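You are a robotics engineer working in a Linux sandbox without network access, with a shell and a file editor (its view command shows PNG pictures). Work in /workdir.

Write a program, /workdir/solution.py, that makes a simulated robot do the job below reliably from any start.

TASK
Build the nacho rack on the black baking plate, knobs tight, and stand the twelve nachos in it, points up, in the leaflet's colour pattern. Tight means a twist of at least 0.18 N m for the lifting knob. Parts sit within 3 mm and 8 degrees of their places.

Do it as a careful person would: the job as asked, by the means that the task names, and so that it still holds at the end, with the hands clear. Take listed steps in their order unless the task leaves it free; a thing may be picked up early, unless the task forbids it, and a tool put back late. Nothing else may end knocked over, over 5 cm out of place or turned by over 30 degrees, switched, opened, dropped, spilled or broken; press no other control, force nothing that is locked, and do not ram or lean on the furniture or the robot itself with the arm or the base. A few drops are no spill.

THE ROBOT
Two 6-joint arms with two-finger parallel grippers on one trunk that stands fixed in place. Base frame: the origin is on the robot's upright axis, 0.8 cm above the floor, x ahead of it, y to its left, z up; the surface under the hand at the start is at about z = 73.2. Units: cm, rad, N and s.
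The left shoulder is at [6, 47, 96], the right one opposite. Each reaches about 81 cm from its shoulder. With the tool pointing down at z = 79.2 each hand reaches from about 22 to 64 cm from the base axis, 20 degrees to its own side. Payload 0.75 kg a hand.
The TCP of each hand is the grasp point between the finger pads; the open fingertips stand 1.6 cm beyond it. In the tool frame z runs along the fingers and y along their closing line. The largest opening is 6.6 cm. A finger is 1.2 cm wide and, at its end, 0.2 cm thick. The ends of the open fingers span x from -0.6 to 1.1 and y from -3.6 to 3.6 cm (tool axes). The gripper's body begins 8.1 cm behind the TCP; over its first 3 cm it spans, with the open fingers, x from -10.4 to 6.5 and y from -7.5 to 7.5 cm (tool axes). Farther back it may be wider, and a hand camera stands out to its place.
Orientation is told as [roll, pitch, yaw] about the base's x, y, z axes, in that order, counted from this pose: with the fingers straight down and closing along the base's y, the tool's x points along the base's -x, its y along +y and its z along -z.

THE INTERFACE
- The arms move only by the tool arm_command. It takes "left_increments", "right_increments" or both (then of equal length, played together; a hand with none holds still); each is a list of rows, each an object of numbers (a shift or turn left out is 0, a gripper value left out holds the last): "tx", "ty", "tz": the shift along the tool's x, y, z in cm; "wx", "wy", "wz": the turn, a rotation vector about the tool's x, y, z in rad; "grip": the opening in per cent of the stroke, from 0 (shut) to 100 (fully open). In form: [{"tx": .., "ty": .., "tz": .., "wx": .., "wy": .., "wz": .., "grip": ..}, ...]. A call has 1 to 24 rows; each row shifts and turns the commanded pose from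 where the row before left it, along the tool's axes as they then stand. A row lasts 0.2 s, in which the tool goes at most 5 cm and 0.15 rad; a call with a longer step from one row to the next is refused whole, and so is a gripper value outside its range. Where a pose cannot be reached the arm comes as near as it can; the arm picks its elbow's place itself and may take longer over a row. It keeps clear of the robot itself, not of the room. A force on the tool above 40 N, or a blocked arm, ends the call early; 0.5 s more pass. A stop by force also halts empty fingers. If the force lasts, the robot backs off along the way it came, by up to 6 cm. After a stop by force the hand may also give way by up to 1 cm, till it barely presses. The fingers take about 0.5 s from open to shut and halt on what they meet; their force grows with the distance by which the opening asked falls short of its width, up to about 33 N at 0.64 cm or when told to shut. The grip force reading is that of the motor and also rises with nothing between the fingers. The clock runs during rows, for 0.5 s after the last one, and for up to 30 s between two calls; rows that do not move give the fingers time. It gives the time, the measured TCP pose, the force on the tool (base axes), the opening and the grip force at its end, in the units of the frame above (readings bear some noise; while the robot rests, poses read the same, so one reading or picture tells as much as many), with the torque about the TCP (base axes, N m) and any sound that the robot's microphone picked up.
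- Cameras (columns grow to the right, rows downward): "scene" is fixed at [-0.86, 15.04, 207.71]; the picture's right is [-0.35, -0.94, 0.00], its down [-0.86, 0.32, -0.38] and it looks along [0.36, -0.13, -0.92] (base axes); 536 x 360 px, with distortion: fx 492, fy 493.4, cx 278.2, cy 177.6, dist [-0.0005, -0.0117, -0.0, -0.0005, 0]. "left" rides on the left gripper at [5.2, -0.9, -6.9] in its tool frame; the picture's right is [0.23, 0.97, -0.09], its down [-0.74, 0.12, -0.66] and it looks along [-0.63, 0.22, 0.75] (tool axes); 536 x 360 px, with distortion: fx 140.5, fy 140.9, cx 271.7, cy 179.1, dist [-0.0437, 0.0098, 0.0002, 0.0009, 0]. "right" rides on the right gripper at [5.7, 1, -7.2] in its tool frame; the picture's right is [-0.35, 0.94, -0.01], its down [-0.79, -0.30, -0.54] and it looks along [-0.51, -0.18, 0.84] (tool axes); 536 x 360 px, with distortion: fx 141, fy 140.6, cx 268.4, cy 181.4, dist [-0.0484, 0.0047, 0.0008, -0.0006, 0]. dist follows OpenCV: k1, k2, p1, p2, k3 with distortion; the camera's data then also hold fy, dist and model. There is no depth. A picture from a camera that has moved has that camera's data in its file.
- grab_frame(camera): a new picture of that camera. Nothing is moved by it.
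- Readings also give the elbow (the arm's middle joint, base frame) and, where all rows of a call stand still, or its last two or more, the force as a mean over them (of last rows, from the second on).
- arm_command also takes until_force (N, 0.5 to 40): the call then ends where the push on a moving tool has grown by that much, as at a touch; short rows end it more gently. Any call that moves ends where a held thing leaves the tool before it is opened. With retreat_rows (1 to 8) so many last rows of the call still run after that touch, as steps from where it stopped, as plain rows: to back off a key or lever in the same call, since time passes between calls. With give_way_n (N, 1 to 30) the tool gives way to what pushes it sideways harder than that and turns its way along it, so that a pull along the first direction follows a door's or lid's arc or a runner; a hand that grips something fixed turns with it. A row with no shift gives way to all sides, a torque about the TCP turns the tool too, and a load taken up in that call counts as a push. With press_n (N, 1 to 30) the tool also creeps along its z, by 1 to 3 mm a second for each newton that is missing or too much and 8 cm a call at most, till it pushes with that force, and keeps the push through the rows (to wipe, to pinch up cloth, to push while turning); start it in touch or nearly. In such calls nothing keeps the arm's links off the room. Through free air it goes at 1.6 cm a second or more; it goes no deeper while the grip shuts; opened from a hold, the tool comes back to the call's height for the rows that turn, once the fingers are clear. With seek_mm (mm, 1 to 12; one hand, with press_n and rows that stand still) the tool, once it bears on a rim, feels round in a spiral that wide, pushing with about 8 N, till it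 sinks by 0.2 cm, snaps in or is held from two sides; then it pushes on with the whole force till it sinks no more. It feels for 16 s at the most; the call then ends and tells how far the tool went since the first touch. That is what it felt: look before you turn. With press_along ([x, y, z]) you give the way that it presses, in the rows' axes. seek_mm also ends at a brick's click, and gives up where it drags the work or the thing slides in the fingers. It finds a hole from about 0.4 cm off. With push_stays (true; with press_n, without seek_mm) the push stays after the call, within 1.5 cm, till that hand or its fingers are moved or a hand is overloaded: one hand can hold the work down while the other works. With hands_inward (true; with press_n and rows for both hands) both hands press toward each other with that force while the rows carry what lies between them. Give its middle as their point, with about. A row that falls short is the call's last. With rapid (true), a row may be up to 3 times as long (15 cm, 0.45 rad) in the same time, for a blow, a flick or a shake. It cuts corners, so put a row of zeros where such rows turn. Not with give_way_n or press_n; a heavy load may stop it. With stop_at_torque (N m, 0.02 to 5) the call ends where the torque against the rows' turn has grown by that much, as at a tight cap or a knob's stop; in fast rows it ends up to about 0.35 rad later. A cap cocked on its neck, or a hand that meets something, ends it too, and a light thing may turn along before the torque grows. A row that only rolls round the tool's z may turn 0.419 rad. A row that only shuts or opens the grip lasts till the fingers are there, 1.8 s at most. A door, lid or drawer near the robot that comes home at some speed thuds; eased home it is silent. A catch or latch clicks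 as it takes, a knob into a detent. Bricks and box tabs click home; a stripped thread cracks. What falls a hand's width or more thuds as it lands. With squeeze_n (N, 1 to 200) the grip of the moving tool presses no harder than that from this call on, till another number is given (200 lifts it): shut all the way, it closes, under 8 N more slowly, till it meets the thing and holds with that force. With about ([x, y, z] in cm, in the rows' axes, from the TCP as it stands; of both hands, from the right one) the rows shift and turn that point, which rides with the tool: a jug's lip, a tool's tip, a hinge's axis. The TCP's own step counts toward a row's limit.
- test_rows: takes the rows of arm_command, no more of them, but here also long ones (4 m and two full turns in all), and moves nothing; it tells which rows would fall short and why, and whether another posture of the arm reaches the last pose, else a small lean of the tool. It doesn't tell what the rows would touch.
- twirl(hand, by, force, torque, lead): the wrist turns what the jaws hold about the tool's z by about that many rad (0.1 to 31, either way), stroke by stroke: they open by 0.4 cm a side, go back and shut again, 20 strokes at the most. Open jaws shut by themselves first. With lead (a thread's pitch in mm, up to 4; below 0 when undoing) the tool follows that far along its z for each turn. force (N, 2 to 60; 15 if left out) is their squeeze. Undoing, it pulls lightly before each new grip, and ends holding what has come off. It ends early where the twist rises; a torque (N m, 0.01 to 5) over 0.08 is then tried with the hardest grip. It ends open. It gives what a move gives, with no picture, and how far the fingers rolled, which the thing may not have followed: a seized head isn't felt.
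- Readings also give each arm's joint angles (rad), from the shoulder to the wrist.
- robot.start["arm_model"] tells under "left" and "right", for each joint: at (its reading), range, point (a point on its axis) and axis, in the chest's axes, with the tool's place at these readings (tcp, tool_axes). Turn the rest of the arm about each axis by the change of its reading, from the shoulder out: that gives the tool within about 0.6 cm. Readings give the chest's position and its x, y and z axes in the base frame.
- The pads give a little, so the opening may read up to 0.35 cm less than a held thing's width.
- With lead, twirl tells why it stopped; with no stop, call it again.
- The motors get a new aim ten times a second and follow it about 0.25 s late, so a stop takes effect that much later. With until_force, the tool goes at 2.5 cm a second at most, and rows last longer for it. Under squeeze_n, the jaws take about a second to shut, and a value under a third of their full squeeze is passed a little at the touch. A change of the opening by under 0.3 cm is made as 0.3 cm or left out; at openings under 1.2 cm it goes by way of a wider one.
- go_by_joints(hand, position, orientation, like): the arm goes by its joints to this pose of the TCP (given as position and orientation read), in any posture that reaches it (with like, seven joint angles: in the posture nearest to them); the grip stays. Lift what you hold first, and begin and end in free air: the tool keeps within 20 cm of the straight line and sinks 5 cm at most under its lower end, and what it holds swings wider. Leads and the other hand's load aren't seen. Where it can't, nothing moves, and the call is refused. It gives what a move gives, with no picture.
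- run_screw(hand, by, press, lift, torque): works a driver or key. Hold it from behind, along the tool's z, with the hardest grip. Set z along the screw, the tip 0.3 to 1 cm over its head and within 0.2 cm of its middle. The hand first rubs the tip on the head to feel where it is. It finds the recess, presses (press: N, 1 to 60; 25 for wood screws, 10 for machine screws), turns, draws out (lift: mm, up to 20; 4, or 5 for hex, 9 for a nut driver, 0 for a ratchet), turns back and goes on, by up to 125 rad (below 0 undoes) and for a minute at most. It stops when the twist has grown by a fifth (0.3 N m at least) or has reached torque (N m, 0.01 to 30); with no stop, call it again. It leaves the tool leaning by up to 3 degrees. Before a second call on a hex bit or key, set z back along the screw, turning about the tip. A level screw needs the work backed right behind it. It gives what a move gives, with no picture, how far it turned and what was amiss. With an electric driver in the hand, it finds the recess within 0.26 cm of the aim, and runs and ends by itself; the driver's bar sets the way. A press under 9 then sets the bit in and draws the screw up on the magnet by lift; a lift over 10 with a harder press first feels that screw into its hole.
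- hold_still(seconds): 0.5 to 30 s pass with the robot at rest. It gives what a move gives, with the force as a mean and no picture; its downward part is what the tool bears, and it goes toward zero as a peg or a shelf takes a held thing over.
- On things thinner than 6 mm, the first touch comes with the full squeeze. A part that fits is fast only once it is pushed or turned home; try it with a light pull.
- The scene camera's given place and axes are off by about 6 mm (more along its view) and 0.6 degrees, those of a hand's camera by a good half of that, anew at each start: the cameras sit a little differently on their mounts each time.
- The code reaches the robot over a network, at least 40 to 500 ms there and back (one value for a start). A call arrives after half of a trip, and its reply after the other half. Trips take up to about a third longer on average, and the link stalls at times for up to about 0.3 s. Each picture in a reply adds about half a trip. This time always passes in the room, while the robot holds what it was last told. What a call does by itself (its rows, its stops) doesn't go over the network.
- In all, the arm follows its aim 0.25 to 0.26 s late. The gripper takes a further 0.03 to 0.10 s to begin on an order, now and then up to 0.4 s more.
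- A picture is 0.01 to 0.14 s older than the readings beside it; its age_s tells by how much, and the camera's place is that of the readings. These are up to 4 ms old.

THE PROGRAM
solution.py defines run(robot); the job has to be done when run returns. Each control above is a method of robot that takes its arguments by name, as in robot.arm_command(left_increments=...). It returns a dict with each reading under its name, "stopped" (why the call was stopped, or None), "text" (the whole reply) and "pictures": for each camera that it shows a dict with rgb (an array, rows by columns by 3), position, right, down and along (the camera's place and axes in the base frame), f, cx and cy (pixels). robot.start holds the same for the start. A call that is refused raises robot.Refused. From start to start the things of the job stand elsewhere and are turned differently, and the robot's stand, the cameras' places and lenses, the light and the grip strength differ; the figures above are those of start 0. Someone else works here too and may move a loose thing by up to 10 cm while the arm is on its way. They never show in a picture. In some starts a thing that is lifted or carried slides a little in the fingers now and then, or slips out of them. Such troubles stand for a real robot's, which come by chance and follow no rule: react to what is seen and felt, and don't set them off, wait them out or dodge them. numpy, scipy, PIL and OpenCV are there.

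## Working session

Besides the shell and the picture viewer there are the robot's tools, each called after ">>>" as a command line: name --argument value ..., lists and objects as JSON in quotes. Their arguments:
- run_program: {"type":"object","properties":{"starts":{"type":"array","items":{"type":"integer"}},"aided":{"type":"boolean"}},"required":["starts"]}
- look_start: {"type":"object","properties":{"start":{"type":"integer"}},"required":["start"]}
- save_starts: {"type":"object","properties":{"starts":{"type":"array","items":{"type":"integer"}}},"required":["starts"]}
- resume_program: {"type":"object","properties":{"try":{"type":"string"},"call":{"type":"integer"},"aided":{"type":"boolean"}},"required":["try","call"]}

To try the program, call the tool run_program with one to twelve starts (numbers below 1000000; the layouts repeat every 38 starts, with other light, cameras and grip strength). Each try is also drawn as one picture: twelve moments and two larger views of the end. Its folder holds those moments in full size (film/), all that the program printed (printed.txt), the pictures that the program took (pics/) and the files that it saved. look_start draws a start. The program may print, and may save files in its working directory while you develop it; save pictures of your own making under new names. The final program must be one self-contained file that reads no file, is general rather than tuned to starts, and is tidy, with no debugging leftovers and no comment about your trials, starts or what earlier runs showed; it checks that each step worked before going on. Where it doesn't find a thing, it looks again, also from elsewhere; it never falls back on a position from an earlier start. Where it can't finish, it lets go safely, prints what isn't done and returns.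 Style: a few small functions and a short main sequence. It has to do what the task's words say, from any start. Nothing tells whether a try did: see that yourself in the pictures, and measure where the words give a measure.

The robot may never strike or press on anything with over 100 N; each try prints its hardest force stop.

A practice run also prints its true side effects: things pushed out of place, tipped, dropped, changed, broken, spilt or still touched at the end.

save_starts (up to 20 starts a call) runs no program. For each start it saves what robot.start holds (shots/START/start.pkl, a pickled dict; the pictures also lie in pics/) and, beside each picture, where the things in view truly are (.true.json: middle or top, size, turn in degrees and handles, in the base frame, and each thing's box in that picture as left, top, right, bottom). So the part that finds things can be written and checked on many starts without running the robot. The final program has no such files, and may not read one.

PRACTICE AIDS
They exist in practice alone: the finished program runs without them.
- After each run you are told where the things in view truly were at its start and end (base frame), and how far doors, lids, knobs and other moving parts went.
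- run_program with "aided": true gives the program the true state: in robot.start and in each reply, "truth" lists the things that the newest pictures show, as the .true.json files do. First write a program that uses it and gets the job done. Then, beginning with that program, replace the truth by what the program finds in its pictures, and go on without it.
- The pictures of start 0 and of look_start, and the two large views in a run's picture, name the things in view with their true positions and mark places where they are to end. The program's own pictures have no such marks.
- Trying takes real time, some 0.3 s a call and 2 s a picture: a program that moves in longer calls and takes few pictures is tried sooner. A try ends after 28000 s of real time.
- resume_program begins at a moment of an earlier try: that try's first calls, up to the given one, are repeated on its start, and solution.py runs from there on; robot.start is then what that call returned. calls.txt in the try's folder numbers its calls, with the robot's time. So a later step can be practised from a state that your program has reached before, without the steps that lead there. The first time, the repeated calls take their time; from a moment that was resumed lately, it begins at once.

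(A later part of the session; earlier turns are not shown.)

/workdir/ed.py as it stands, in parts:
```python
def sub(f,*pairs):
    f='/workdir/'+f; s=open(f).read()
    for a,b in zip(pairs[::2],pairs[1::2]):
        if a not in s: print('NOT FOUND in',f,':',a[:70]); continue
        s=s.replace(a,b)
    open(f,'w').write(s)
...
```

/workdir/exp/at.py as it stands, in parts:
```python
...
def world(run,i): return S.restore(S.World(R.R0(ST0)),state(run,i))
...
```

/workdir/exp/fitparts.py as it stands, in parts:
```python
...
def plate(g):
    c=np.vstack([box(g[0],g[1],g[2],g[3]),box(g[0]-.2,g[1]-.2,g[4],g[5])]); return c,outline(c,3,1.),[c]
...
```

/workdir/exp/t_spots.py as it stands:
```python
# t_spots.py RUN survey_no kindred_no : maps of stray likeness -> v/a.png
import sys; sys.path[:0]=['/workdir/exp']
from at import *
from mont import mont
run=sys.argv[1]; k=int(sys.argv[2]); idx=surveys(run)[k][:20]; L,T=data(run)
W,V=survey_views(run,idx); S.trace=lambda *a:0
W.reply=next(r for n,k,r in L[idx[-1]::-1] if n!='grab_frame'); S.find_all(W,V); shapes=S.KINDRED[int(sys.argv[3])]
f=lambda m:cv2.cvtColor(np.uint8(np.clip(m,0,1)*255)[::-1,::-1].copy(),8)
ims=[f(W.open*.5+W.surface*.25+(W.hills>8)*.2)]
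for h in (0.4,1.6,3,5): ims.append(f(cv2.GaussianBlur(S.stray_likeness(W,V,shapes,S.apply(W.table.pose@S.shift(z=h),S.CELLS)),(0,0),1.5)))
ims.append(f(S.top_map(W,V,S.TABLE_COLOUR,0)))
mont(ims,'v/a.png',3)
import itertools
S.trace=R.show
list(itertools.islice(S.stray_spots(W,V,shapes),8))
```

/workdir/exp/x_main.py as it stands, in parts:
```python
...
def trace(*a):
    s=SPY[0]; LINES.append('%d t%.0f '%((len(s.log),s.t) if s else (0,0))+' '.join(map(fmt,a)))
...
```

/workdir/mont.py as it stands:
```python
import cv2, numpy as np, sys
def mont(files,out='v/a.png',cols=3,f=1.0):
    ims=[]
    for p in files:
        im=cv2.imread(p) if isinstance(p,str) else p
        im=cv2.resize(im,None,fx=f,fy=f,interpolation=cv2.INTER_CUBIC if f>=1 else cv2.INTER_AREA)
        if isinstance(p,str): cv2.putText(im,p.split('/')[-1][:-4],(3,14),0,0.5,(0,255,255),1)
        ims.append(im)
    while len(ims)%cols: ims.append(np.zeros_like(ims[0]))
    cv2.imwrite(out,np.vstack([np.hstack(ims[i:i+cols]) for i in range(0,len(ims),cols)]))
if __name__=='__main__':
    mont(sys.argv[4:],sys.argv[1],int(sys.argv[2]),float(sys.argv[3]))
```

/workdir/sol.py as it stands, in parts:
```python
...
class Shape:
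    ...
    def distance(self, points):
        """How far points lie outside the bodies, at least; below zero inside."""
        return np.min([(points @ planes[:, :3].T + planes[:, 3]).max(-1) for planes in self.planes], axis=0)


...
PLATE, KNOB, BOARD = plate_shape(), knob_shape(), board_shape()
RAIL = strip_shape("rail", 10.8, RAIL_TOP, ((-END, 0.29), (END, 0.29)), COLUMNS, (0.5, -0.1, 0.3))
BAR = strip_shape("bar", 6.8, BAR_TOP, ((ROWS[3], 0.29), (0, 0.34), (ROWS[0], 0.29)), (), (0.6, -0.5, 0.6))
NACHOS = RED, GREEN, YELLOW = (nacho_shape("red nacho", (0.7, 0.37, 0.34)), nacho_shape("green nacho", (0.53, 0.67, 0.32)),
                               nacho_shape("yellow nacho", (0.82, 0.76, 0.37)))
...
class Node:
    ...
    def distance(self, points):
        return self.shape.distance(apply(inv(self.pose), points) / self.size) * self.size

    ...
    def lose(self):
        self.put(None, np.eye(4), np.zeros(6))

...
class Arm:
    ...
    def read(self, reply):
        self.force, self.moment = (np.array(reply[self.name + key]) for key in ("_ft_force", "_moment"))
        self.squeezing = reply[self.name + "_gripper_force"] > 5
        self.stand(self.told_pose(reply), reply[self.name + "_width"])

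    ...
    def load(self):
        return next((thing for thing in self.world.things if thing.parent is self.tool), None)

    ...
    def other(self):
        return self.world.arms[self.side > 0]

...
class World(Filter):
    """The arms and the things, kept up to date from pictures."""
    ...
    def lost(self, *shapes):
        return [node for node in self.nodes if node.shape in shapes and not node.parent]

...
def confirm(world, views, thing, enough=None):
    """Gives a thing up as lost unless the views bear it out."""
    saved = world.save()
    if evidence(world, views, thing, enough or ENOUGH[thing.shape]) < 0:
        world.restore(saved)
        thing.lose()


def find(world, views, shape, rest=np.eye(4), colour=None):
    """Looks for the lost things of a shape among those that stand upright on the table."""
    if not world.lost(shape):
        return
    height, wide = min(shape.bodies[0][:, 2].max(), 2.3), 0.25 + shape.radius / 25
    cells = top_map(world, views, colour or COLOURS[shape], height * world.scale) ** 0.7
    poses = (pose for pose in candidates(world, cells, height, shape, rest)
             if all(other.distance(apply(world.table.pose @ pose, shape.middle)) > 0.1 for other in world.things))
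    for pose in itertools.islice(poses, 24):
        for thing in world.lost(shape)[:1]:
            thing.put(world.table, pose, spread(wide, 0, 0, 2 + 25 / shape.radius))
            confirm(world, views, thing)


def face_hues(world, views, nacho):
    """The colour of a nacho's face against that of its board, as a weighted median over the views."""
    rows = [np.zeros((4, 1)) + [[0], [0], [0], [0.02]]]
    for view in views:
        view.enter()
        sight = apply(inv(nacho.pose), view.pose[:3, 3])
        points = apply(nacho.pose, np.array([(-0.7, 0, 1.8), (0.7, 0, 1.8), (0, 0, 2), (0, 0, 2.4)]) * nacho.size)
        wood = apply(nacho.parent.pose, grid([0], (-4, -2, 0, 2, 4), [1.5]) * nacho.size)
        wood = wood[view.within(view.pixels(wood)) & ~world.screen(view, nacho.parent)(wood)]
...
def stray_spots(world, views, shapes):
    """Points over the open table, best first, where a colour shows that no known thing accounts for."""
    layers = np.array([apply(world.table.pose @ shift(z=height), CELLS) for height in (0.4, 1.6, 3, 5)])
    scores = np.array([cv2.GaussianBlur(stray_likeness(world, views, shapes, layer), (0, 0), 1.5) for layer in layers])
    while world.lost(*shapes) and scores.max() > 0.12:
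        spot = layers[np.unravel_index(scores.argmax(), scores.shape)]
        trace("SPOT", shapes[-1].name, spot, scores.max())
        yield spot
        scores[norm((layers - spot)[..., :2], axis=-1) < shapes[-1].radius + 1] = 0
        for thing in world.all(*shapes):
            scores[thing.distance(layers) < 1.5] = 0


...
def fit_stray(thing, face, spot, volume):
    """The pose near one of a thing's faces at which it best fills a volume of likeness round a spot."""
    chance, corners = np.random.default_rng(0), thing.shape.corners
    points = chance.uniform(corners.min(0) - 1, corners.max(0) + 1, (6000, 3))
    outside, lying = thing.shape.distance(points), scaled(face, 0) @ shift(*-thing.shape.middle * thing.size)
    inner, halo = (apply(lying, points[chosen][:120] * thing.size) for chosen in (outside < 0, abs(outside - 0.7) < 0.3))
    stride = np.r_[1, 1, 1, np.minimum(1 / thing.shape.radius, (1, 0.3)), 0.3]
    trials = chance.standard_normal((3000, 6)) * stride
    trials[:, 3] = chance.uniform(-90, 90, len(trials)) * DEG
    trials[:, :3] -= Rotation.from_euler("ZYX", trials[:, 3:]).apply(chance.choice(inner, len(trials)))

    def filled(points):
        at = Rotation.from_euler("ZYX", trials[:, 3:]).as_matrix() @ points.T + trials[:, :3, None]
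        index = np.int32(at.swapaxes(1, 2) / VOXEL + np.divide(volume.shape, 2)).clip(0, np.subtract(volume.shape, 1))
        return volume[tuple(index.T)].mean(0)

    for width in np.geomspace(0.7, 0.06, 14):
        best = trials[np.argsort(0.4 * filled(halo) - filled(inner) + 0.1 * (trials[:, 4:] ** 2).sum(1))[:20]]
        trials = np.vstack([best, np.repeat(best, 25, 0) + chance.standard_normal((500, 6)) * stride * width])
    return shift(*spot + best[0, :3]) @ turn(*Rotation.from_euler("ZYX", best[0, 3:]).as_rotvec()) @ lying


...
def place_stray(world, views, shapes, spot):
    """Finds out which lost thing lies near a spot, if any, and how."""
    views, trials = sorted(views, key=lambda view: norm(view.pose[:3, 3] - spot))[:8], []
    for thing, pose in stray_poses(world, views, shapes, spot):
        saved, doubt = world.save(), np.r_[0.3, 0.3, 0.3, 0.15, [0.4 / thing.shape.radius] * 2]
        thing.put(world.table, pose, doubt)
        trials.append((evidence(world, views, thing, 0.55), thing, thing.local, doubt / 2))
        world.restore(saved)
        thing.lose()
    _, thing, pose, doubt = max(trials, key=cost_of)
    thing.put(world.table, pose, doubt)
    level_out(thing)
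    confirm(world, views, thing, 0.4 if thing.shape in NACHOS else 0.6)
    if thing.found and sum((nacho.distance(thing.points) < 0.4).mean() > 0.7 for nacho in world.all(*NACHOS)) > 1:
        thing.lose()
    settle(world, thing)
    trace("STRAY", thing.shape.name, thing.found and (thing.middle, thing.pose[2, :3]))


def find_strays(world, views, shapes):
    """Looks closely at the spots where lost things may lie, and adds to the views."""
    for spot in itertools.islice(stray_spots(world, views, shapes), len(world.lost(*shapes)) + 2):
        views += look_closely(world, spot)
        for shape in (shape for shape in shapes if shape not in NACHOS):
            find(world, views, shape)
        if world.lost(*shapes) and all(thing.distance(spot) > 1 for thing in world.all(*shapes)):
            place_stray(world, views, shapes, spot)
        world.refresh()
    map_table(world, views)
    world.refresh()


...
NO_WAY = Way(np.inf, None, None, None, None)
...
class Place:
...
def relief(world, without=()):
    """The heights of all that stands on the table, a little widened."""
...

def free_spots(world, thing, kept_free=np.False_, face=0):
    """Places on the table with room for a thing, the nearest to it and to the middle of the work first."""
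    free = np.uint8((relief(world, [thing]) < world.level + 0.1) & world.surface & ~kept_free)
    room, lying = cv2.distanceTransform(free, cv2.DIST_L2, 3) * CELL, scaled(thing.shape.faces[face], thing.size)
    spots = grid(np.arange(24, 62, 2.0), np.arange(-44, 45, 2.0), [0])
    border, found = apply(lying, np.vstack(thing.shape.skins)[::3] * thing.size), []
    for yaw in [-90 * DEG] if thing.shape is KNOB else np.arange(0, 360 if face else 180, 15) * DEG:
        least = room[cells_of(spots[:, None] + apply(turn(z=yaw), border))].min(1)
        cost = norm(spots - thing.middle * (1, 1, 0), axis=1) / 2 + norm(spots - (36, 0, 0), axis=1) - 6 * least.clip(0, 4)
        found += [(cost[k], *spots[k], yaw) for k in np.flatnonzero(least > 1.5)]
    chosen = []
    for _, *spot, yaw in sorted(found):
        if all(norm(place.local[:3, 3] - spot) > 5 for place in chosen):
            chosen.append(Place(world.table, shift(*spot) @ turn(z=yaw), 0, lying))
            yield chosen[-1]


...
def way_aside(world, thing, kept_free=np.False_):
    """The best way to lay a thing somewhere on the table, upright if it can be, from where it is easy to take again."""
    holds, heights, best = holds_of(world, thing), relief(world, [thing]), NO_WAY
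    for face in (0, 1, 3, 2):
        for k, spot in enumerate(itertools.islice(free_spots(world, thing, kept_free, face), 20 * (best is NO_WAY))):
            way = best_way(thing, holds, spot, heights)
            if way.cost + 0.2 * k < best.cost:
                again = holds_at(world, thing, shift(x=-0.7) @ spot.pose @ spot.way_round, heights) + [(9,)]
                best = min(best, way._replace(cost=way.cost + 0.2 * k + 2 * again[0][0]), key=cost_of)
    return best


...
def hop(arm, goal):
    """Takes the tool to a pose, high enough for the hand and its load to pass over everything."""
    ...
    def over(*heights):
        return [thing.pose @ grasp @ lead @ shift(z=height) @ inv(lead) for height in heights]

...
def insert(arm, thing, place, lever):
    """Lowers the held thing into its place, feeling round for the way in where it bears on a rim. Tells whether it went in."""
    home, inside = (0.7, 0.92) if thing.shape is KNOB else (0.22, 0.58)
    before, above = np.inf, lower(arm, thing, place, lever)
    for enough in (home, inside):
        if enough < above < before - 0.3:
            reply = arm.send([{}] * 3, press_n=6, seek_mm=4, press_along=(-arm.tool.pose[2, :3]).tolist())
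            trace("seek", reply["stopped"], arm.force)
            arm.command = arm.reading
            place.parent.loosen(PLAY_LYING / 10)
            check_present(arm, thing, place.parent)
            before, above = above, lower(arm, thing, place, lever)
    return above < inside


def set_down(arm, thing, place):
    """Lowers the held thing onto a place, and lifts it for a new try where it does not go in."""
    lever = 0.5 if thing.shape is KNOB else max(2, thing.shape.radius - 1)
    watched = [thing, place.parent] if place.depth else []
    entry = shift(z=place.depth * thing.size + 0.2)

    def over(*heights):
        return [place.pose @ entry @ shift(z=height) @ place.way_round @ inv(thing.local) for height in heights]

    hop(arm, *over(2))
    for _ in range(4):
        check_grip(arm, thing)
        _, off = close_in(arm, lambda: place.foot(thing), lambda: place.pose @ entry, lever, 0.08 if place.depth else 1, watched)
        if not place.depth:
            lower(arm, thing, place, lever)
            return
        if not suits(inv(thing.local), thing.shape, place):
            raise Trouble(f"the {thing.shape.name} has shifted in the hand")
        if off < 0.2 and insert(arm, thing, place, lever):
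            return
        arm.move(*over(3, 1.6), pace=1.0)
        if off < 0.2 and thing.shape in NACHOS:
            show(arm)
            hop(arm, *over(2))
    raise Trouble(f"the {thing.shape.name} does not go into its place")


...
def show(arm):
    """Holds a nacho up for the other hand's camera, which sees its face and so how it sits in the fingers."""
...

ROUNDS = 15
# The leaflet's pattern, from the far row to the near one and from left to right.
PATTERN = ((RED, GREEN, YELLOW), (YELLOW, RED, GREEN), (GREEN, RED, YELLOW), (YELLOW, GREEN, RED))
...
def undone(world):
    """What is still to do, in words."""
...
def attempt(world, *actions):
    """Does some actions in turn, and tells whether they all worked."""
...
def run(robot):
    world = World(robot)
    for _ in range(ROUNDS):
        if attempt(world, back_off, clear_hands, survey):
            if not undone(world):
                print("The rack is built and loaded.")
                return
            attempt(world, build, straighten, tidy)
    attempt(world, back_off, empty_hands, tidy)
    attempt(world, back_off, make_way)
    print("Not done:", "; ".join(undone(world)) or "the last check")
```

```bash
cd /workdir && python - <<'E'
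import glob,collections
C=collections.Counter()
for f in sorted(glob.glob('runs/03[267]_*/trace.txt')):
    L=open(f).read().split('\n')+['0 t0 CARRY x']; cur=None; s=[]
    for l in L:
        w=l.split()
        if len(w)<4: continue
        if w[2] in('CARRY','TROUBLE','PLATE'):
            t=' '.join(s)
            if cur and s:
                kind=cur if cur in('rail','bar','knob') else 'nacho'; C[kind,'N' in t,'S' in t]+=1
                if 'N' in t or '|' in t: print(f[5:-10],at,cur,t,w[2]=='TROUBLE' and 'TR' or '')
            cur=w[3] if w[2]=='CARRY' else None; s=[]; prev=None; at=w[0]
        if w[2]=='lower':
            if prev=='lower': s.pop()
            s.append(w[3])
        if w[2]=='seek': s.append('N' if w[3]=='None' else 'D' if 'drag' in l or 'slid' in l else 'S')
        if w[2]=='close' and prev=='lower': s.append('|')
        if w[2] in('lower','seek','close'): prev=w[2]
print(sorted(C.items()))
E
grep -h " seek " runs/03[267]_*/trace.txt | sed 's/.*seek //; s/\[.*//; s/stopped in row . (.* hand)//' | sort | uniq -c
```

```text
032_start17 60 bar 0.09 | 
032_start17 761 red -0.02 | 
032_start17 1110 red -0.14 | 
032_start35 127 rail -0.03 | 
032_start35 476 knob 0.44 | 
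032_start35 696 red 0.57 N -0.15 
032_start35 1001 red 0.07 | 
032_start48 110 rail 0.06 | 
032_start48 717 red 0.88 S 0.59 | 0.17 | 
032_start7 79 rail 0.03 | 
032_start7 654 red 0.07 | 
032_start7 994 red 0.08 | 
032_start9 48 rail 0.07 | 
032_start9 204 rail 2.42 N -0.16 
036_start1 147 rail 0.06 | 
036_start1 234 rail 0.94 N 0.03 
036_start1 475 knob 0.37 | 
036_start1 895 yellow -0.20 | 
036_start12 73 rail 0.01 | 
036_start12 557 yellow 1.21 S 1.59 | 1.60 N 1.29 | 0.44 S -0.48 TR
036_start13 48 rail 0.05 | 
036_start13 689 yellow 0.61 N -0.26 
036_start15 101 rail 0.05 | 
036_start15 1565 knob 0.78 N 0.68 
036_start15 1691 knob 0.74 | 
036_start15 1791 red -0.01 | 
036_start15 1841 yellow -0.17 | 
036_start15 1920 green 0.63 N -0.14 
036_start16 97 rail 0.12 | 
036_start16 296 rail 2.56 S 1.95 | 2.67 S 1.91 | 2.71 S 0.16 TR
036_start16 527 knob 0.85 N 0.83 | 0.87 N 0.82 | 1.17 N 0.82 | 1.15 S 0.81 TR
036_start16 775 knob 1.05 S 0.68 | 
036_start16 1185 green 1.06 N 0.14 
036_start16 1216 yellow -0.01 | 
036_start18 147 rail 0.04 | TR
036_start18 331 rail 2.52 S 0.39 | 0.06 
036_start18 550 knob 0.62 | TR
036_start18 781 red -0.02 | 
036_start18 1071 yellow 0.01 | 
036_start19 83 rail 0.08 | 
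036_start19 796 green 0.38 N 0.30 
036_start20 110 rail 0.03 | 
036_start20 219 rail 1.09 S 0.53 | 0.08 
036_start20 549 red 0.63 S 0.31 | 
036_start20 598 yellow 0.79 S 0.54 | 0.05 
036_start20 762 red 0.94 S 0.50 | 1.01 S 0.77 TR
036_start20 1139 red -0.14 | 
036_start22 133 rail -0.00 | 
036_start22 611 yellow 0.07 | 
036_start22 778 green 0.44 N 0.44 TR
036_start22 1006 green 1.16 S 0.40 | 0.52 N 0.65 | 0.64 N 0.55 | 0.71 N 0.70 TR
036_start22 1120 green 0.80 N 0.29 
036_start22 1303 yellow -0.07 | 
036_start22 1456 green 0.78 N 0.55 | 0.64 N -0.07 
036_start25 72 rail 0.00 | 
036_start25 595 red 0.65 N 0.65 | 1.61 S 0.57 | 1.21 N 0.61 TR
036_start25 717 green 1.42 S 0.50 | 0.47 N 0.47 | TR
036_start26 127 rail -0.00 | 
036_start26 478 knob 0.55 | 
036_start26 933 yellow -0.21 | 
036_start4 123 rail -0.04 | TR
036_start4 244 rail 1.04 S 0.51 | 0.06 
036_start4 579 knob 0.43 | 
036_start4 739 green 1.20 S 0.35 | 
036_start4 1043 red 0.03 | 
037_start14 111 rail 0.05 | 
037_start14 324 bar 0.28 N 0.02 
037_start15 102 rail -0.01 | 
037_start15 475 knob 1.17 S 0.57 | 
037_start15 918 green 0.59 S -0.23 | 
037_start22 114 rail -0.02 | 
037_start22 551 yellow 0.07 | 
037_start22 754 yellow 0.28 N 0.19 
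037_start22 902 yellow -0.18 | 
037_start27 123 rail 0.04 | 
037_start27 428 knob 0.79 N 0.67 
037_start28 164 rail 0.03 | 
037_start28 546 knob 0.97 S 0.46 | 
037_start28 972 green -0.14 | 
037_start29 59 rail 0.05 | 
037_start29 901 green 0.24 N 0.13 
037_start30 101 rail 0.04 | 
037_start30 517 knob 0.42 | 
037_start30 701 yellow 0.25 N 0.12 
037_start30 1050 green -0.12 | 
037_start31 326 knob 0.46 | 
037_start31 421 red -0.11 | 
037_start31 770 yellow 0.00 | 
037_start33 144 rail -0.05 | 
037_start33 650 bar 0.93 S 0.66 | 0.68 N 0.63 | 0.75 N 0.73 | 1.00 N 0.64 N 0.63 TR
037_start34 112 rail 0.00 | 
037_start34 465 knob 0.80 N 0.79 | 0.07 TR
037_start36 85 rail 0.08 | 
037_start37 48 rail -0.04 | TR
037_start37 564 yellow 0.37 N 0.21 
037_start37 766 yellow 0.47 N 0.28 
[(('bar', False, False), 69), (('bar', False, True), 38), (('bar', True, False), 1), (('bar', True, True), 1), (('knob', False, False), 53), (('knob', False, True), 21), (('knob', True, False), 3), (('knob', True, True), 1), (('nacho', False, False), 291), (('nacho', False, True), 46), (('nacho', True, False), 13), (('nacho', True, True), 4), (('rail', False, False), 156), (('rail', False, True), 49), (('rail', True, False), 2)]
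    165 : it sank and bears again, or is held from two sides; the commanded pose is now the measured one 
     34 None 
```

```bash
cd /workdir && cat exp/ins.py | head -40; python - <<'E'
import glob,collections,pickle,numpy as np
for f in sorted(glob.glob('runs/03[67]_*/trace.txt')):
    L=[l.split() for l in open(f).read().split('\n') if '!!' not in l and ' see ' not in l]; D=None
    for k,w in enumerate(L):
        if len(w)>3 and w[2]=='CARRY': cur=w[3]
        if len(w)>3 and w[2]=='seek' and float(L[k-1][3])<0.6 and cur in('red','green','yellow'):
            D=D or pickle.load(open(f.replace('trace.txt','log.pkl'),'rb'))['log']; i=int(w[0]); out=[]
            h='left' if 'left_increments' in D[i-1][1] else 'right'
            for j in (i-1,i,i+5):
                r=D[j-1][2]; p=np.array(D[i-1][2][h+'_position'])
                T=sorted((t for t in r.get('truth') or [] if 'nacho' in t['name']),key=lambda t:np.linalg.norm(np.array(t['centre'])[:2]-p[:2]))
                P=[t for t in r['truth'] if 'plate' in t['name']]
                if T and P: out.append(list(np.round(np.array(T[0]['foot_top_z'])-P[0]['foot_top_z'][0],1)))
            print(f[5:-10],i,L[k-1][3],w[3][:4],L[k+1][3],str(out).replace('np.float64',''))
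E
```

```text
# ins.py NNN : statistics of insertions (tries, seeks) ; ins.py RUN call : compact view of one insertion
import sys,glob,re,pickle,numpy as np,collections
def carries(run):
    out=[]
    for l in open(f'/workdir/runs/{run}/trace.txt'):
        w=l.split()
        if len(w)>2 and w[2]=='CARRY': out.append([l])
        elif out and len(w)>2: out[-1].append(l)
    return out
if len(sys.argv)==2:
    st=collections.defaultdict(collections.Counter)
    for d in sorted(glob.glob(f'/workdir/runs/{sys.argv[1]}_*')):
        run=d.split('/')[-1]
        for c in carries(run):
            kind='nacho' if 'nacho' in c[0] else c[0].split()[3]; k=next((i for i,l in enumerate(c) if ' grip ' in l),0)
            ab=[float(l.split()[3]) for l in c[k:] if l.split()[2] in('close','lower')]; tries=1+sum(b>a+.6 for a,b in zip(ab,ab[1:])); seeks=sum(l.split()[2]=='seek' for l in c)
            bad=any('does not go' in l for l in c); st[kind]['fail' if bad else (min(tries,5),seeks)]+=1
            if bad: print(run,c[0].split()[0],kind)
    for k in st: print(k,sorted(st[k].items(),key=str))
else:
    run=sys.argv[1]; L=pickle.load(open(f'/workdir/runs/{run}/log.pkl','rb'))['log']
    c=next(c for c in carries(run) if c[0].split()[0]==sys.argv[2]); print(c[0][:150].strip()); to=np.array(re.findall(r'to \[(.*?)\]',c[0])[0].split(),float)
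    k=next((i for i,l in enumerate(c) if ' grip ' in l),0); s=''
    for l in c[k:]:
        w=l.split()
        if w[2] in('close','lower') and float(w[3])<(.3 if w[2]=='close' else 9):
            T=L[int(w[0])-1][2].get('truth') or []; p=next((t for t in T if 'plate' in t['name']),None); n=min((t for t in T if c[0].split()[3].replace('red','beet').replace('green','spin').replace('yellow','corn') in t['name']),key=lambda t:np.hypot(*(t['centre'][:2]-to[:2])),default=None)
            e=re.findall(r'\[(.*?)\]',l); e0=e[0].split(); tr=''
            if p and n:
                a=np.radians(p['yaw']); sc=p['size'][0]/23; d=np.subtract(n['centre'],p['centre']); u=d[0]*np.cos(a)+d[1]*np.sin(a); v=-d[0]*np.sin(a)+d[1]*np.cos(a)
                tr='true %.2f %.2f z%.1f h%.1f'%(u-np.round(u/5.9/sc)*5.9*sc,v-(np.floor(v/3.8/sc)+.5)*3.8*sc,n['foot_top_z'][0]-p['foot_top_z'][0]-1.35*sc,n['foot_top_z'][1]-n['foot_top_z'][0])
            print(w[0],w[2],w[3],'e',e0[0],e0[1],'p',e0[4],'fz',e[1].split()[2],tr)
        elif w[2] in('seek','TROUBLE'): print(w[0],w[2],l.split(':')[-1].strip()[:50])
        if w[2]=='TROUBLE': break
036_start12 592 0.44 stop -0.48 [[(2.2), (6.6)], [(1.2), (5.8)], [(11.3), (17.1)]]
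036_start16 1092 0.54 stop -0.26 [[(2.1), (6.7)], [(1.3), (5.9)], [(1.3), (5.9)]]
036_start19 822 0.38 None 0.30 [[(1.3), (5.8)], [(1.3), (5.7)], [(1.3), (5.6)]]
036_start22 803 0.44 None 0.49 [[(1.2), (5.4)], [(1.2), (5.4)], [(2.9), (7.7)]]
036_start22 1032 0.52 None 0.65 [[(-0.7), (5.5)], [(-0.8), (5.4)], [(0.3), (6.5)]]
036_start25 757 0.47 None 0.56 [[(1.4), (6.2)], [(1.4), (6.1)], [(2.4), (7.1)]]
037_start15 942 0.59 stop -0.23 [[(2.2), (7.0)], [(1.4), (6.1)], [(1.4), (6.2)]]
037_start22 782 0.28 None 0.17 [[(1.2), (5.4)], [(1.2), (5.4)], [(1.2), (5.4)]]
037_start28 726 0.41 stop -0.13 [[(1.9), (6.4)], [(1.3), (5.8)], [(1.4), (5.8)]]
037_start29 864 0.45 stop 0.04 [[(1.6), (5.9)], [(1.3), (5.5)], [(1.3), (5.5)]]
037_start29 929 0.24 None 0.13 [[(1.3), (5.6)], [(1.3), (5.5)], [(1.3), (5.4)]]
037_start30 734 0.25 None 0.12 [[(0.4), (4.8)], [(0.4), (4.8)], [(0.4), (4.8)]]
037_start31 494 0.31 stop -0.07 [[(1.9), (6.7)], [(1.5), (6.3)], [(1.4), (6.2)]]
037_start37 590 0.37 None 0.21 [[(0.5), (5.3)], [(0.5), (5.3)], [(0.5), (5.3)]]
037_start37 794 0.47 None 0.28 [[(1.4), (6.4)], [(1.4), (6.2)], [(1.4), (6.2)]]
```

```bash
cd /workdir && cat ed.py | head -20 && python - <<'E'
from ed import sub
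sub('src/h_survey.py','''for layer in layers])
    while world.lost(*shapes)''','''for layer in layers])
    scores *= cv2.erode(world.open, np.ones((5, 5)), borderValue=0) & (layers[..., 2] < cv2.dilate(relief(world), np.ones((9, 9))) + 2)
    while world.lost(*shapes)''',
'''confirm(world, views, thing, 0.4 if thing.shape in NACHOS else 0.6)''','''confirm(world, views, thing, {RAIL: 0.6, BAR: 0.6, KNOB: 0.48}.get(thing.shape, 0.4))''',
'''len(world.lost(*shapes)) + 2):''','''len(world.lost(*shapes)) + 3):''')
sub('src/g_find.py','''            confirm(world, views, thing)


def face_hues''','''            confirm(world, views, thing)
            if shape in (RAIL, BAR, KNOB) and thing.found and overlaps(world, thing):
                thing.lose()


def overlaps(world, thing):
    """Whether a thing would have to reach into another one, so that it cannot lie as supposed."""
    return any(other.distance(thing.points).min() < -0.25 for other in world.things if other is not thing)


def face_hues''')
sub('src/i_plan.py','''def free_spots(world, thing, kept_free=np.False_, face=0):''','''def free_spots(world, thing, kept_free=np.False_, face=0, height=0.0):''',
'''np.arange(-44, 45, 2.0), [0])''','''np.arange(-44, 45, 2.0), [height])''',
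'''    """The best way to lay a thing somewhere on the table, upright if it can be, from where it is easy to take again."""
''','''    """The best way to lay a thing somewhere on the table, upright if it can be, from where it is easy to take again.

    Where the fingertips stand out below it, it is let go just above the table.
    """
''',
'''    for face in (0, 1, 3, 2):
        for k, spot in enumerate(itertools.islice(free_spots(world, thing, kept_free, face), 20 * (best is NO_WAY))):''',
'''    for height, face in itertools.product((0, 1.3) if thing.held else [0], (0, 1, 3, 2)):
        for k, spot in enumerate(itertools.islice(free_spots(world, thing, kept_free, face, height), 20 * (best is NO_WAY))):''')
sub('src/j_skills.py','''    home, inside = (0.7, 0.92) if thing.shape is KNOB else (0.22, 0.58)
''','''    beside, home, inside = (0.12, 0.88, 0.92) if thing.shape is KNOB else (-np.inf, 0.22, 0.58)
''','''    return above < inside
''','''    return beside < above < inside
''',
'''    """Lowers the held thing onto a place, and lifts it for a new try where it does not go in."""''','''    """Lowers the held thing onto a place, with a new approach where it has ended too far off to the side."""''',
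'''        if off < 0.2 and thing.shape in NACHOS:
            show(arm)
            hop(arm, *over(2))
''','''        if off < 0.2:
            break
''')
sub('src/m_task.py','''ROUNDS = 15
''','''PATIENCE = 8  # So many rounds of looking and working may pass without any gain.
''','''    world = World(robot)
    for _ in range(ROUNDS):
        if attempt''','''    world, gaps = World(robot), [np.inf]
    while len(gaps) - np.argmin(gaps) <= PATIENCE:
        if attempt''','''            attempt(world, build, straighten, tidy)
''','''            attempt(world, build, straighten, tidy)
        gaps.append(len(undone(world)) if world.plate.found else np.inf)
''')
E
OUT=sol.py ./build.sh; python exp/t_spots.py 037_start14 1 0;  ALL=1 python exp/t_stray.py 037_start33 5 | tail -22 | cut -c1-150; python exp/t_stray.py 037_start14 1 | tail -5; python exp/t_stray.py 037_start34 1 | tail -4
```

```text
def sub(f,*pairs):
    f='/workdir/'+f; s=open(f).read()
    for a,b in zip(pairs[::2],pairs[1::2]):
        if a not in s: print('NOT FOUND in',f,':',a[:70]); continue
        s=s.replace(a,b)
    open(f,'w').write(s)
def cut(f,a,b,new):
    """replace from a up to (not including) b; b=None: to the end"""
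    f='/workdir/'+f; s=open(f).read(); i=s.index(a); j=len(s) if b is None else s.index(b,i+1)
    open(f,'w').write(s[:i]+new+s[j:])
SPOT bar [ 55.8  -36.    75.49] 0.68
SPOT bar [ 60.6  -43.5   75.49] 0.66
SPOT bar [ 72.6  -53.4   75.49] 0.59
SPOT bar [42.3  60.9  76.89] 0.54
SPOT bar [37.5  54.6  75.49] 0.47
SPOT bar [84.6  21.9  75.49] 0.39
SPOT bar [23.7  -3.6  75.49] 0.38
SPOT bar [28.8  22.5  75.49] 0.36
  confirm plate [40.98  2.04 76.14] [0. 0. 1.] 0.93 2921.42
  confirm board [ 43.31 -31.9   74.82] [0. 0. 1.] 0.95 314.30
  confirm board [56.15 16.57 74.82] [0. 0. 1.] 0.98 566.44
  confirm bar [ 34.9  -27.75  74.5 ] [0. 0. 1.] 0.84 193.56
  confirm knob [43.92 18.33 75.43] [0. 0. 1.] 0.89 204.69
  confirm knob [ 34.93 -18.37  75.46] [ 0.02 -0.02 -1.  ] 0.79 320.11
  confirm yellow nacho [49.01 15.82 76.26] [0. 0. 1.] 0.56 654.58
FOUND [1, 2, 4, 2, 2, 4, 4, 4] 0.93 0
lost [] 3s
FOUND [1, 2, 4, 1, 2, 4, 4, 4] 1.08 0
SPOT bar [ 55.8  -36.    75.49] 0.68
STRAY bar (array([ 57.33, -38.48,  74.9 ]), array([ 0., -1.,  0.]))
lost [] 18s
FOUND [1, 2, 4, 2, 1, 4, 4, 4] 1.03 0
SPOT red nacho [41.4  11.7  77.78] 0.93
STRAY knob False
lost ['knob'] 8s
```

```bash
cd /workdir && ALL=1 python exp/t_stray.py 037_start33 4 | tail -22 | cut -c1-150; ALL=1 python exp/t_stray.py 037_start34 1 | tail -10; RAW=1 CROP=0 F=1 python exp/rp.py 037_start34 561 563 565 567 569 570
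```

```text
  confirm bar [73.34 -0.28 74.51] [0. 0. 1.] 0.16 187.51
  confirm bar [23.7  14.1  74.51] [0. 0. 1.] 0.00 0.00
  confirm bar [48.9  47.7  74.51] [0. 0. 1.] 0.00 0.00
  confirm bar [88.8  47.7  74.51] [0. 0. 1.] 0.00 0.00
  confirm bar [ 59.1  -37.2   74.51] [0. 0. 1.] 0.00 0.00
  confirm bar [24.6  18.6  74.51] [0. 0. 1.] 0.00 0.00
  confirm bar [80.4  49.5  74.51] [0. 0. 1.] 0.00 0.00
  confirm bar [ 35.15 -27.29  75.39] [0.13 0.04 0.99] 0.97 250.91
  confirm bar [ 35.43 -27.    75.01] [0.12 0.99 0.09] 0.57 150.59
  confirm bar [ 35.17 -27.29  75.39] [ 0.13 -0.04 -0.99] 0.97 250.91
  confirm bar [ 35.41 -27.01  75.01] [ 0.12 -0.99 -0.09] 0.58 154.45
  confirm bar [ 35.16 -27.29  75.39] [ 0.13 -0.04 -0.99] 0.97 249.56
STRAY bar (array([ 35.16, -27.29,  75.39]), array([ 0.13, -0.04, -0.99]))
SPOT red nacho [ 34.8  -18.6   74.53] 0.72
  confirm knob [ 34.34 -17.14  75.43] [0. 0. 1.] 0.63 293.95
  confirm knob [ 34.7  -18.33  74.28] [-0.15  0.23  0.96] 0.81 121.39
  confirm knob [ 35.25 -18.    74.73] [0.03 0.86 0.5 ] 0.50 185.47
  confirm knob [ 34.83 -18.43  75.58] [ 0.01  0.   -1.  ] 0.78 236.60
  confirm knob [ 35.33 -18.67  74.77] [ 0.02 -0.82  0.57] 0.58 151.03
  confirm knob [ 34.85 -18.43  75.57] [ 0.  0. -1.] 0.79 251.18
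STRAY knob (array([ 34.85, -18.43,  75.57]), array([ 0.,  0., -1.]))
lost [] 20s
SPOT red nacho [41.4  11.7  77.78] 0.93
  confirm knob [41.44 11.47 76.22] [0. 0. 1.] 0.38 76.37
  confirm knob [40.8   9.9  76.22] [0. 0. 1.] 0.00 0.00
  confirm knob [41.01 11.74 78.28] [-0.09  0.08  0.99] 0.00 0.00
  confirm knob [40.76 12.34 78.78] [-0.02  0.98  0.21] 0.00 0.00
  confirm knob [40.92 11.99 79.55] [ 0.14  0.1  -0.99] 0.00 0.00
  confirm knob [41.45 11.79 78.93] [ 0.07 -0.99 -0.1 ] 0.00 0.00
  confirm knob [41.07 11.87 78.15] [-0.  0.  1.] 0.45 63.45
STRAY knob False
lost ['knob'] 9s
```

View /workdir/v/a.png

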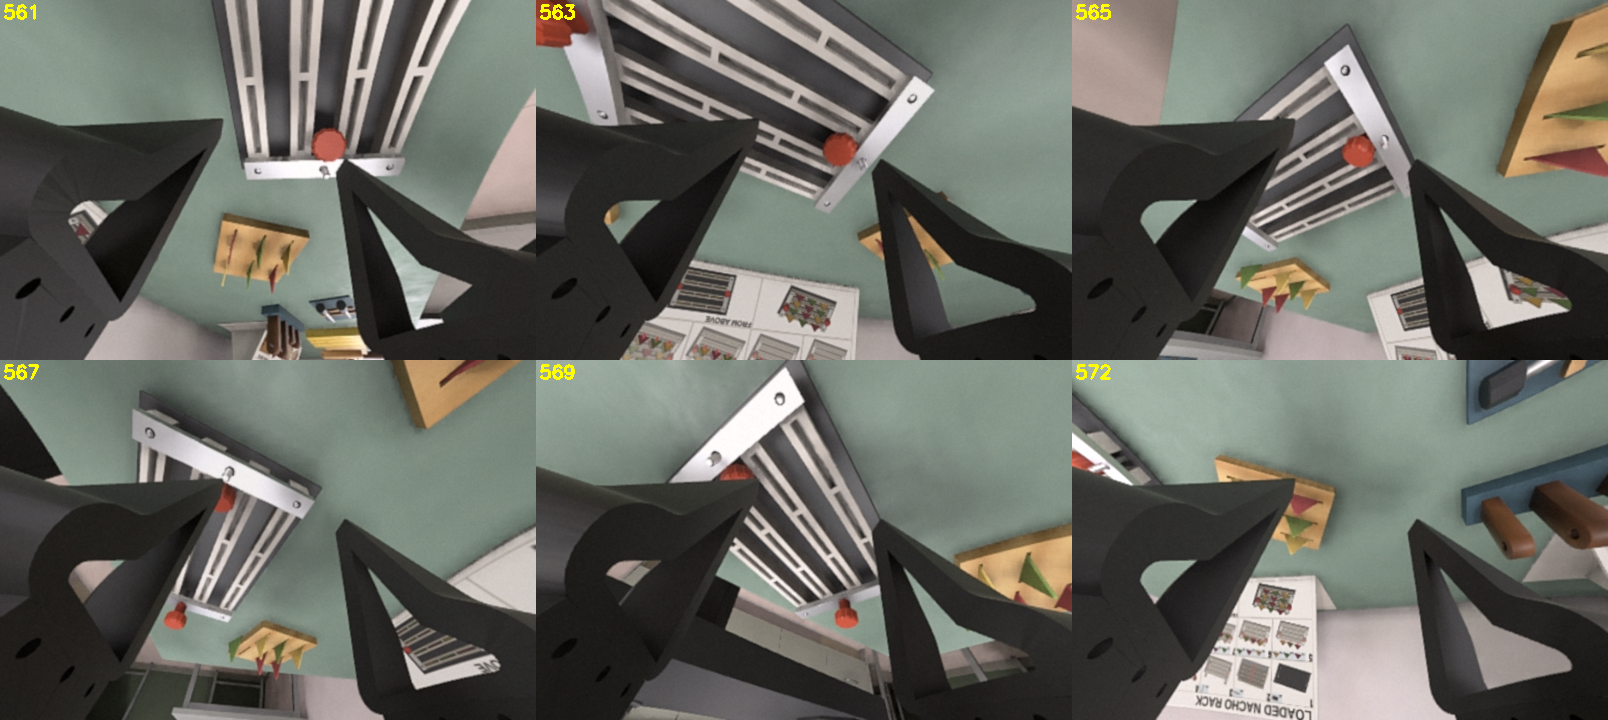

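```bash
cd /workdir && python - <<'E'
from ed import sub
sub('src/h_survey.py','''        best = trials[np.argsort(0.4 * filled(halo) - filled(inner) + 0.1 * (trials[:, 4:] ** 2).sum(1))[:20]]
''','''        unrest = 0.1 * (trials[:, 4:] ** 2).sum(1) + 0.2 * trials[:, 2] * (thing.shape is KNOB)
        best = trials[np.argsort(0.4 * filled(halo) - filled(inner) + unrest)[:20]]
''')
E
OUT=sol.py ./build.sh; (for k in 1 3 5; do ALL=1 python exp/t_stray.py 037_start34 $k | tail -7; done > /tmp/o1 & ALL=1 python exp/t_stray.py 037_start33 4 | tail -7 > /tmp/o2; wait; cat /tmp/o1 /tmp/o2); grep -l "STRAY knob" runs/0[23]*/trace.txt
```

```text
  confirm knob [44.97 14.05 64.83] [-0.07  0.54  0.84] 0.00 0.00
  confirm knob [45.02 14.44 64.55] [-0.18  0.87 -0.47] 0.00 0.00
  confirm knob [40.82 13.6  65.19] [-0.04  0.14 -0.99] 0.00 0.00
  confirm knob [42.25 11.08 76.32] [ 0.08 -0.93  0.37] 0.00 0.00
  confirm knob [44.97 14.05 64.83] [-0.07  0.54  0.84] 0.00 0.00
STRAY knob False
lost ['knob'] 11s
  confirm knob [42.84 13.28 64.56] [0.17 0.35 0.92] 0.00 0.00
  confirm knob [45.02 14.44 64.57] [-0.18  0.87 -0.47] 0.00 0.00
  confirm knob [40.82 13.6  65.21] [-0.04  0.14 -0.99] 0.00 0.00
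  confirm knob [42.3  11.07 76.43] [ 0.03 -0.96  0.29] 0.00 0.00
  confirm knob [42.84 13.28 64.56] [0.17 0.35 0.92] 0.00 0.00
STRAY knob False
lost ['knob'] 10s
  confirm knob [44.71 11.77 64.78] [-0.2   0.43  0.88] 0.00 0.00
  confirm knob [44.06 12.95 64.89] [-0.2   0.88 -0.43] 0.00 0.00
  confirm knob [40.01 14.51 65.13] [ 0.48 -0.44 -0.76] 0.00 0.00
  confirm knob [40.69 11.19 76.84] [ 0.27 -0.91  0.31] 0.00 0.00
  confirm knob [44.71 11.77 64.78] [-0.2   0.43  0.88] 0.00 0.00
STRAY knob False
lost ['knob'] 7s
  confirm knob [ 80.73 -47.32  62.35] [ 0.22 -0.22  0.95] 0.00 0.00
  confirm knob [ 79.85 -46.53  62.38] [-0.57  0.77 -0.28] 0.00 0.00
  confirm knob [ 81.25 -48.73  62.76] [-0.42  0.25 -0.87] 0.00 0.00
  confirm knob [ 82.82 -46.24  62.92] [ 0.03 -1.   -0.05] 0.00 0.00
  confirm knob [ 80.73 -47.32  62.35] [ 0.22 -0.22  0.95] 0.00 0.00
STRAY knob False
lost ['knob'] 29s
runs/021_start1/trace.txt
runs/021_start4/trace.txt
runs/021_start9/trace.txt
runs/036_start15/trace.txt
runs/036_start19/trace.txt
runs/037_start33/trace.txt
runs/037_start34/trace.txt
```

```bash
cd /workdir && python - <<'E'
from ed import sub
sub('src/h_survey.py','''        unrest = 0.1 * (trials[:, 4:] ** 2).sum(1) + 0.2 * trials[:, 2] * (thing.shape is KNOB)
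''','''        unrest = 0.1 * (trials[:, 4:] ** 2).sum(1) + 0.2 * trials[:, 2].clip(-0.7) * (thing.shape is KNOB)
''')
E
OUT=sol.py ./build.sh; (for k in 1 3 5; do ALL=1 python exp/t_stray.py 037_start34 $k | tail -7; done > /tmp/o1 & ALL=1 python exp/t_stray.py 037_start33 4 | tail -7 > /tmp/o2; wait; cat /tmp/o1 /tmp/o2)
```

```text
  confirm knob [41.54 11.6  77.1 ] [ 0.22 -0.08  0.97] 0.60 38.15
  confirm knob [41.85 11.65 77.02] [0.08 0.93 0.35] 0.00 0.00
  confirm knob [41.37 11.17 77.17] [ 0.02  0.13 -0.99] 0.00 0.00
  confirm knob [42.08 11.41 77.08] [ 0.07 -0.97  0.25] 0.00 0.00
  confirm knob [41.52 11.62 77.09] [ 0.26 -0.02  0.97] 0.58 61.18
STRAY knob (array([41.52, 11.62, 77.09]), array([ 0.26, -0.02,  0.97]))
lost [] 12s
  confirm knob [41.32 11.33 77.11] [ 0.22 -0.14  0.97] 0.00 0.00
  confirm knob [41.81 11.69 77.03] [0.14 0.94 0.31] 0.00 0.00
  confirm knob [41.49 11.11 77.1 ] [-0.09  0.05 -1.  ] 0.00 0.00
  confirm knob [42.16 11.39 77.08] [ 0.05 -0.97  0.25] 0.00 0.00
  confirm knob [41.43 11.53 77.08] [ 0.08 -0.2   0.98] 0.57 67.07
STRAY knob (array([41.43, 11.53, 77.08]), array([ 0.08, -0.2 ,  0.98]))
lost [] 10s
  confirm knob [41.33 11.69 77.07] [0.02 0.11 0.99] 0.00 0.00
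  confirm knob [41.95 11.93 77.13] [0.16 0.9  0.4 ] 0.00 0.00
  confirm knob [41.11 11.66 78.29] [ 0.16  0.29 -0.95] 0.00 0.00
  confirm knob [42.18 11.8  77.18] [-0.03 -0.92  0.38] 0.00 0.00
  confirm knob [41.39 11.73 77.16] [0. 0. 1.] 0.52 73.92
STRAY knob (array([41.39, 11.73, 77.16]), array([0., 0., 1.]))
lost [] 7s
  confirm knob [ 34.73 -18.33  74.23] [-0.09  0.22  0.97] 0.85 137.62
  confirm knob [ 35.19 -18.01  74.62] [-0.1   0.82  0.57] 0.54 185.78
  confirm knob [ 34.72 -18.42  75.53] [ 0.14  0.08 -0.99] 0.67 245.15
  confirm knob [ 34.68 -18.94  74.64] [ 0.15 -0.82  0.56] 0.58 175.45
  confirm knob [ 34.77 -18.36  74.24] [-0.08  0.08  0.99] 0.88 144.73
STRAY knob (array([ 34.77, -18.36,  74.24]), array([-0.08,  0.08,  0.99]))
lost [] 27s
```

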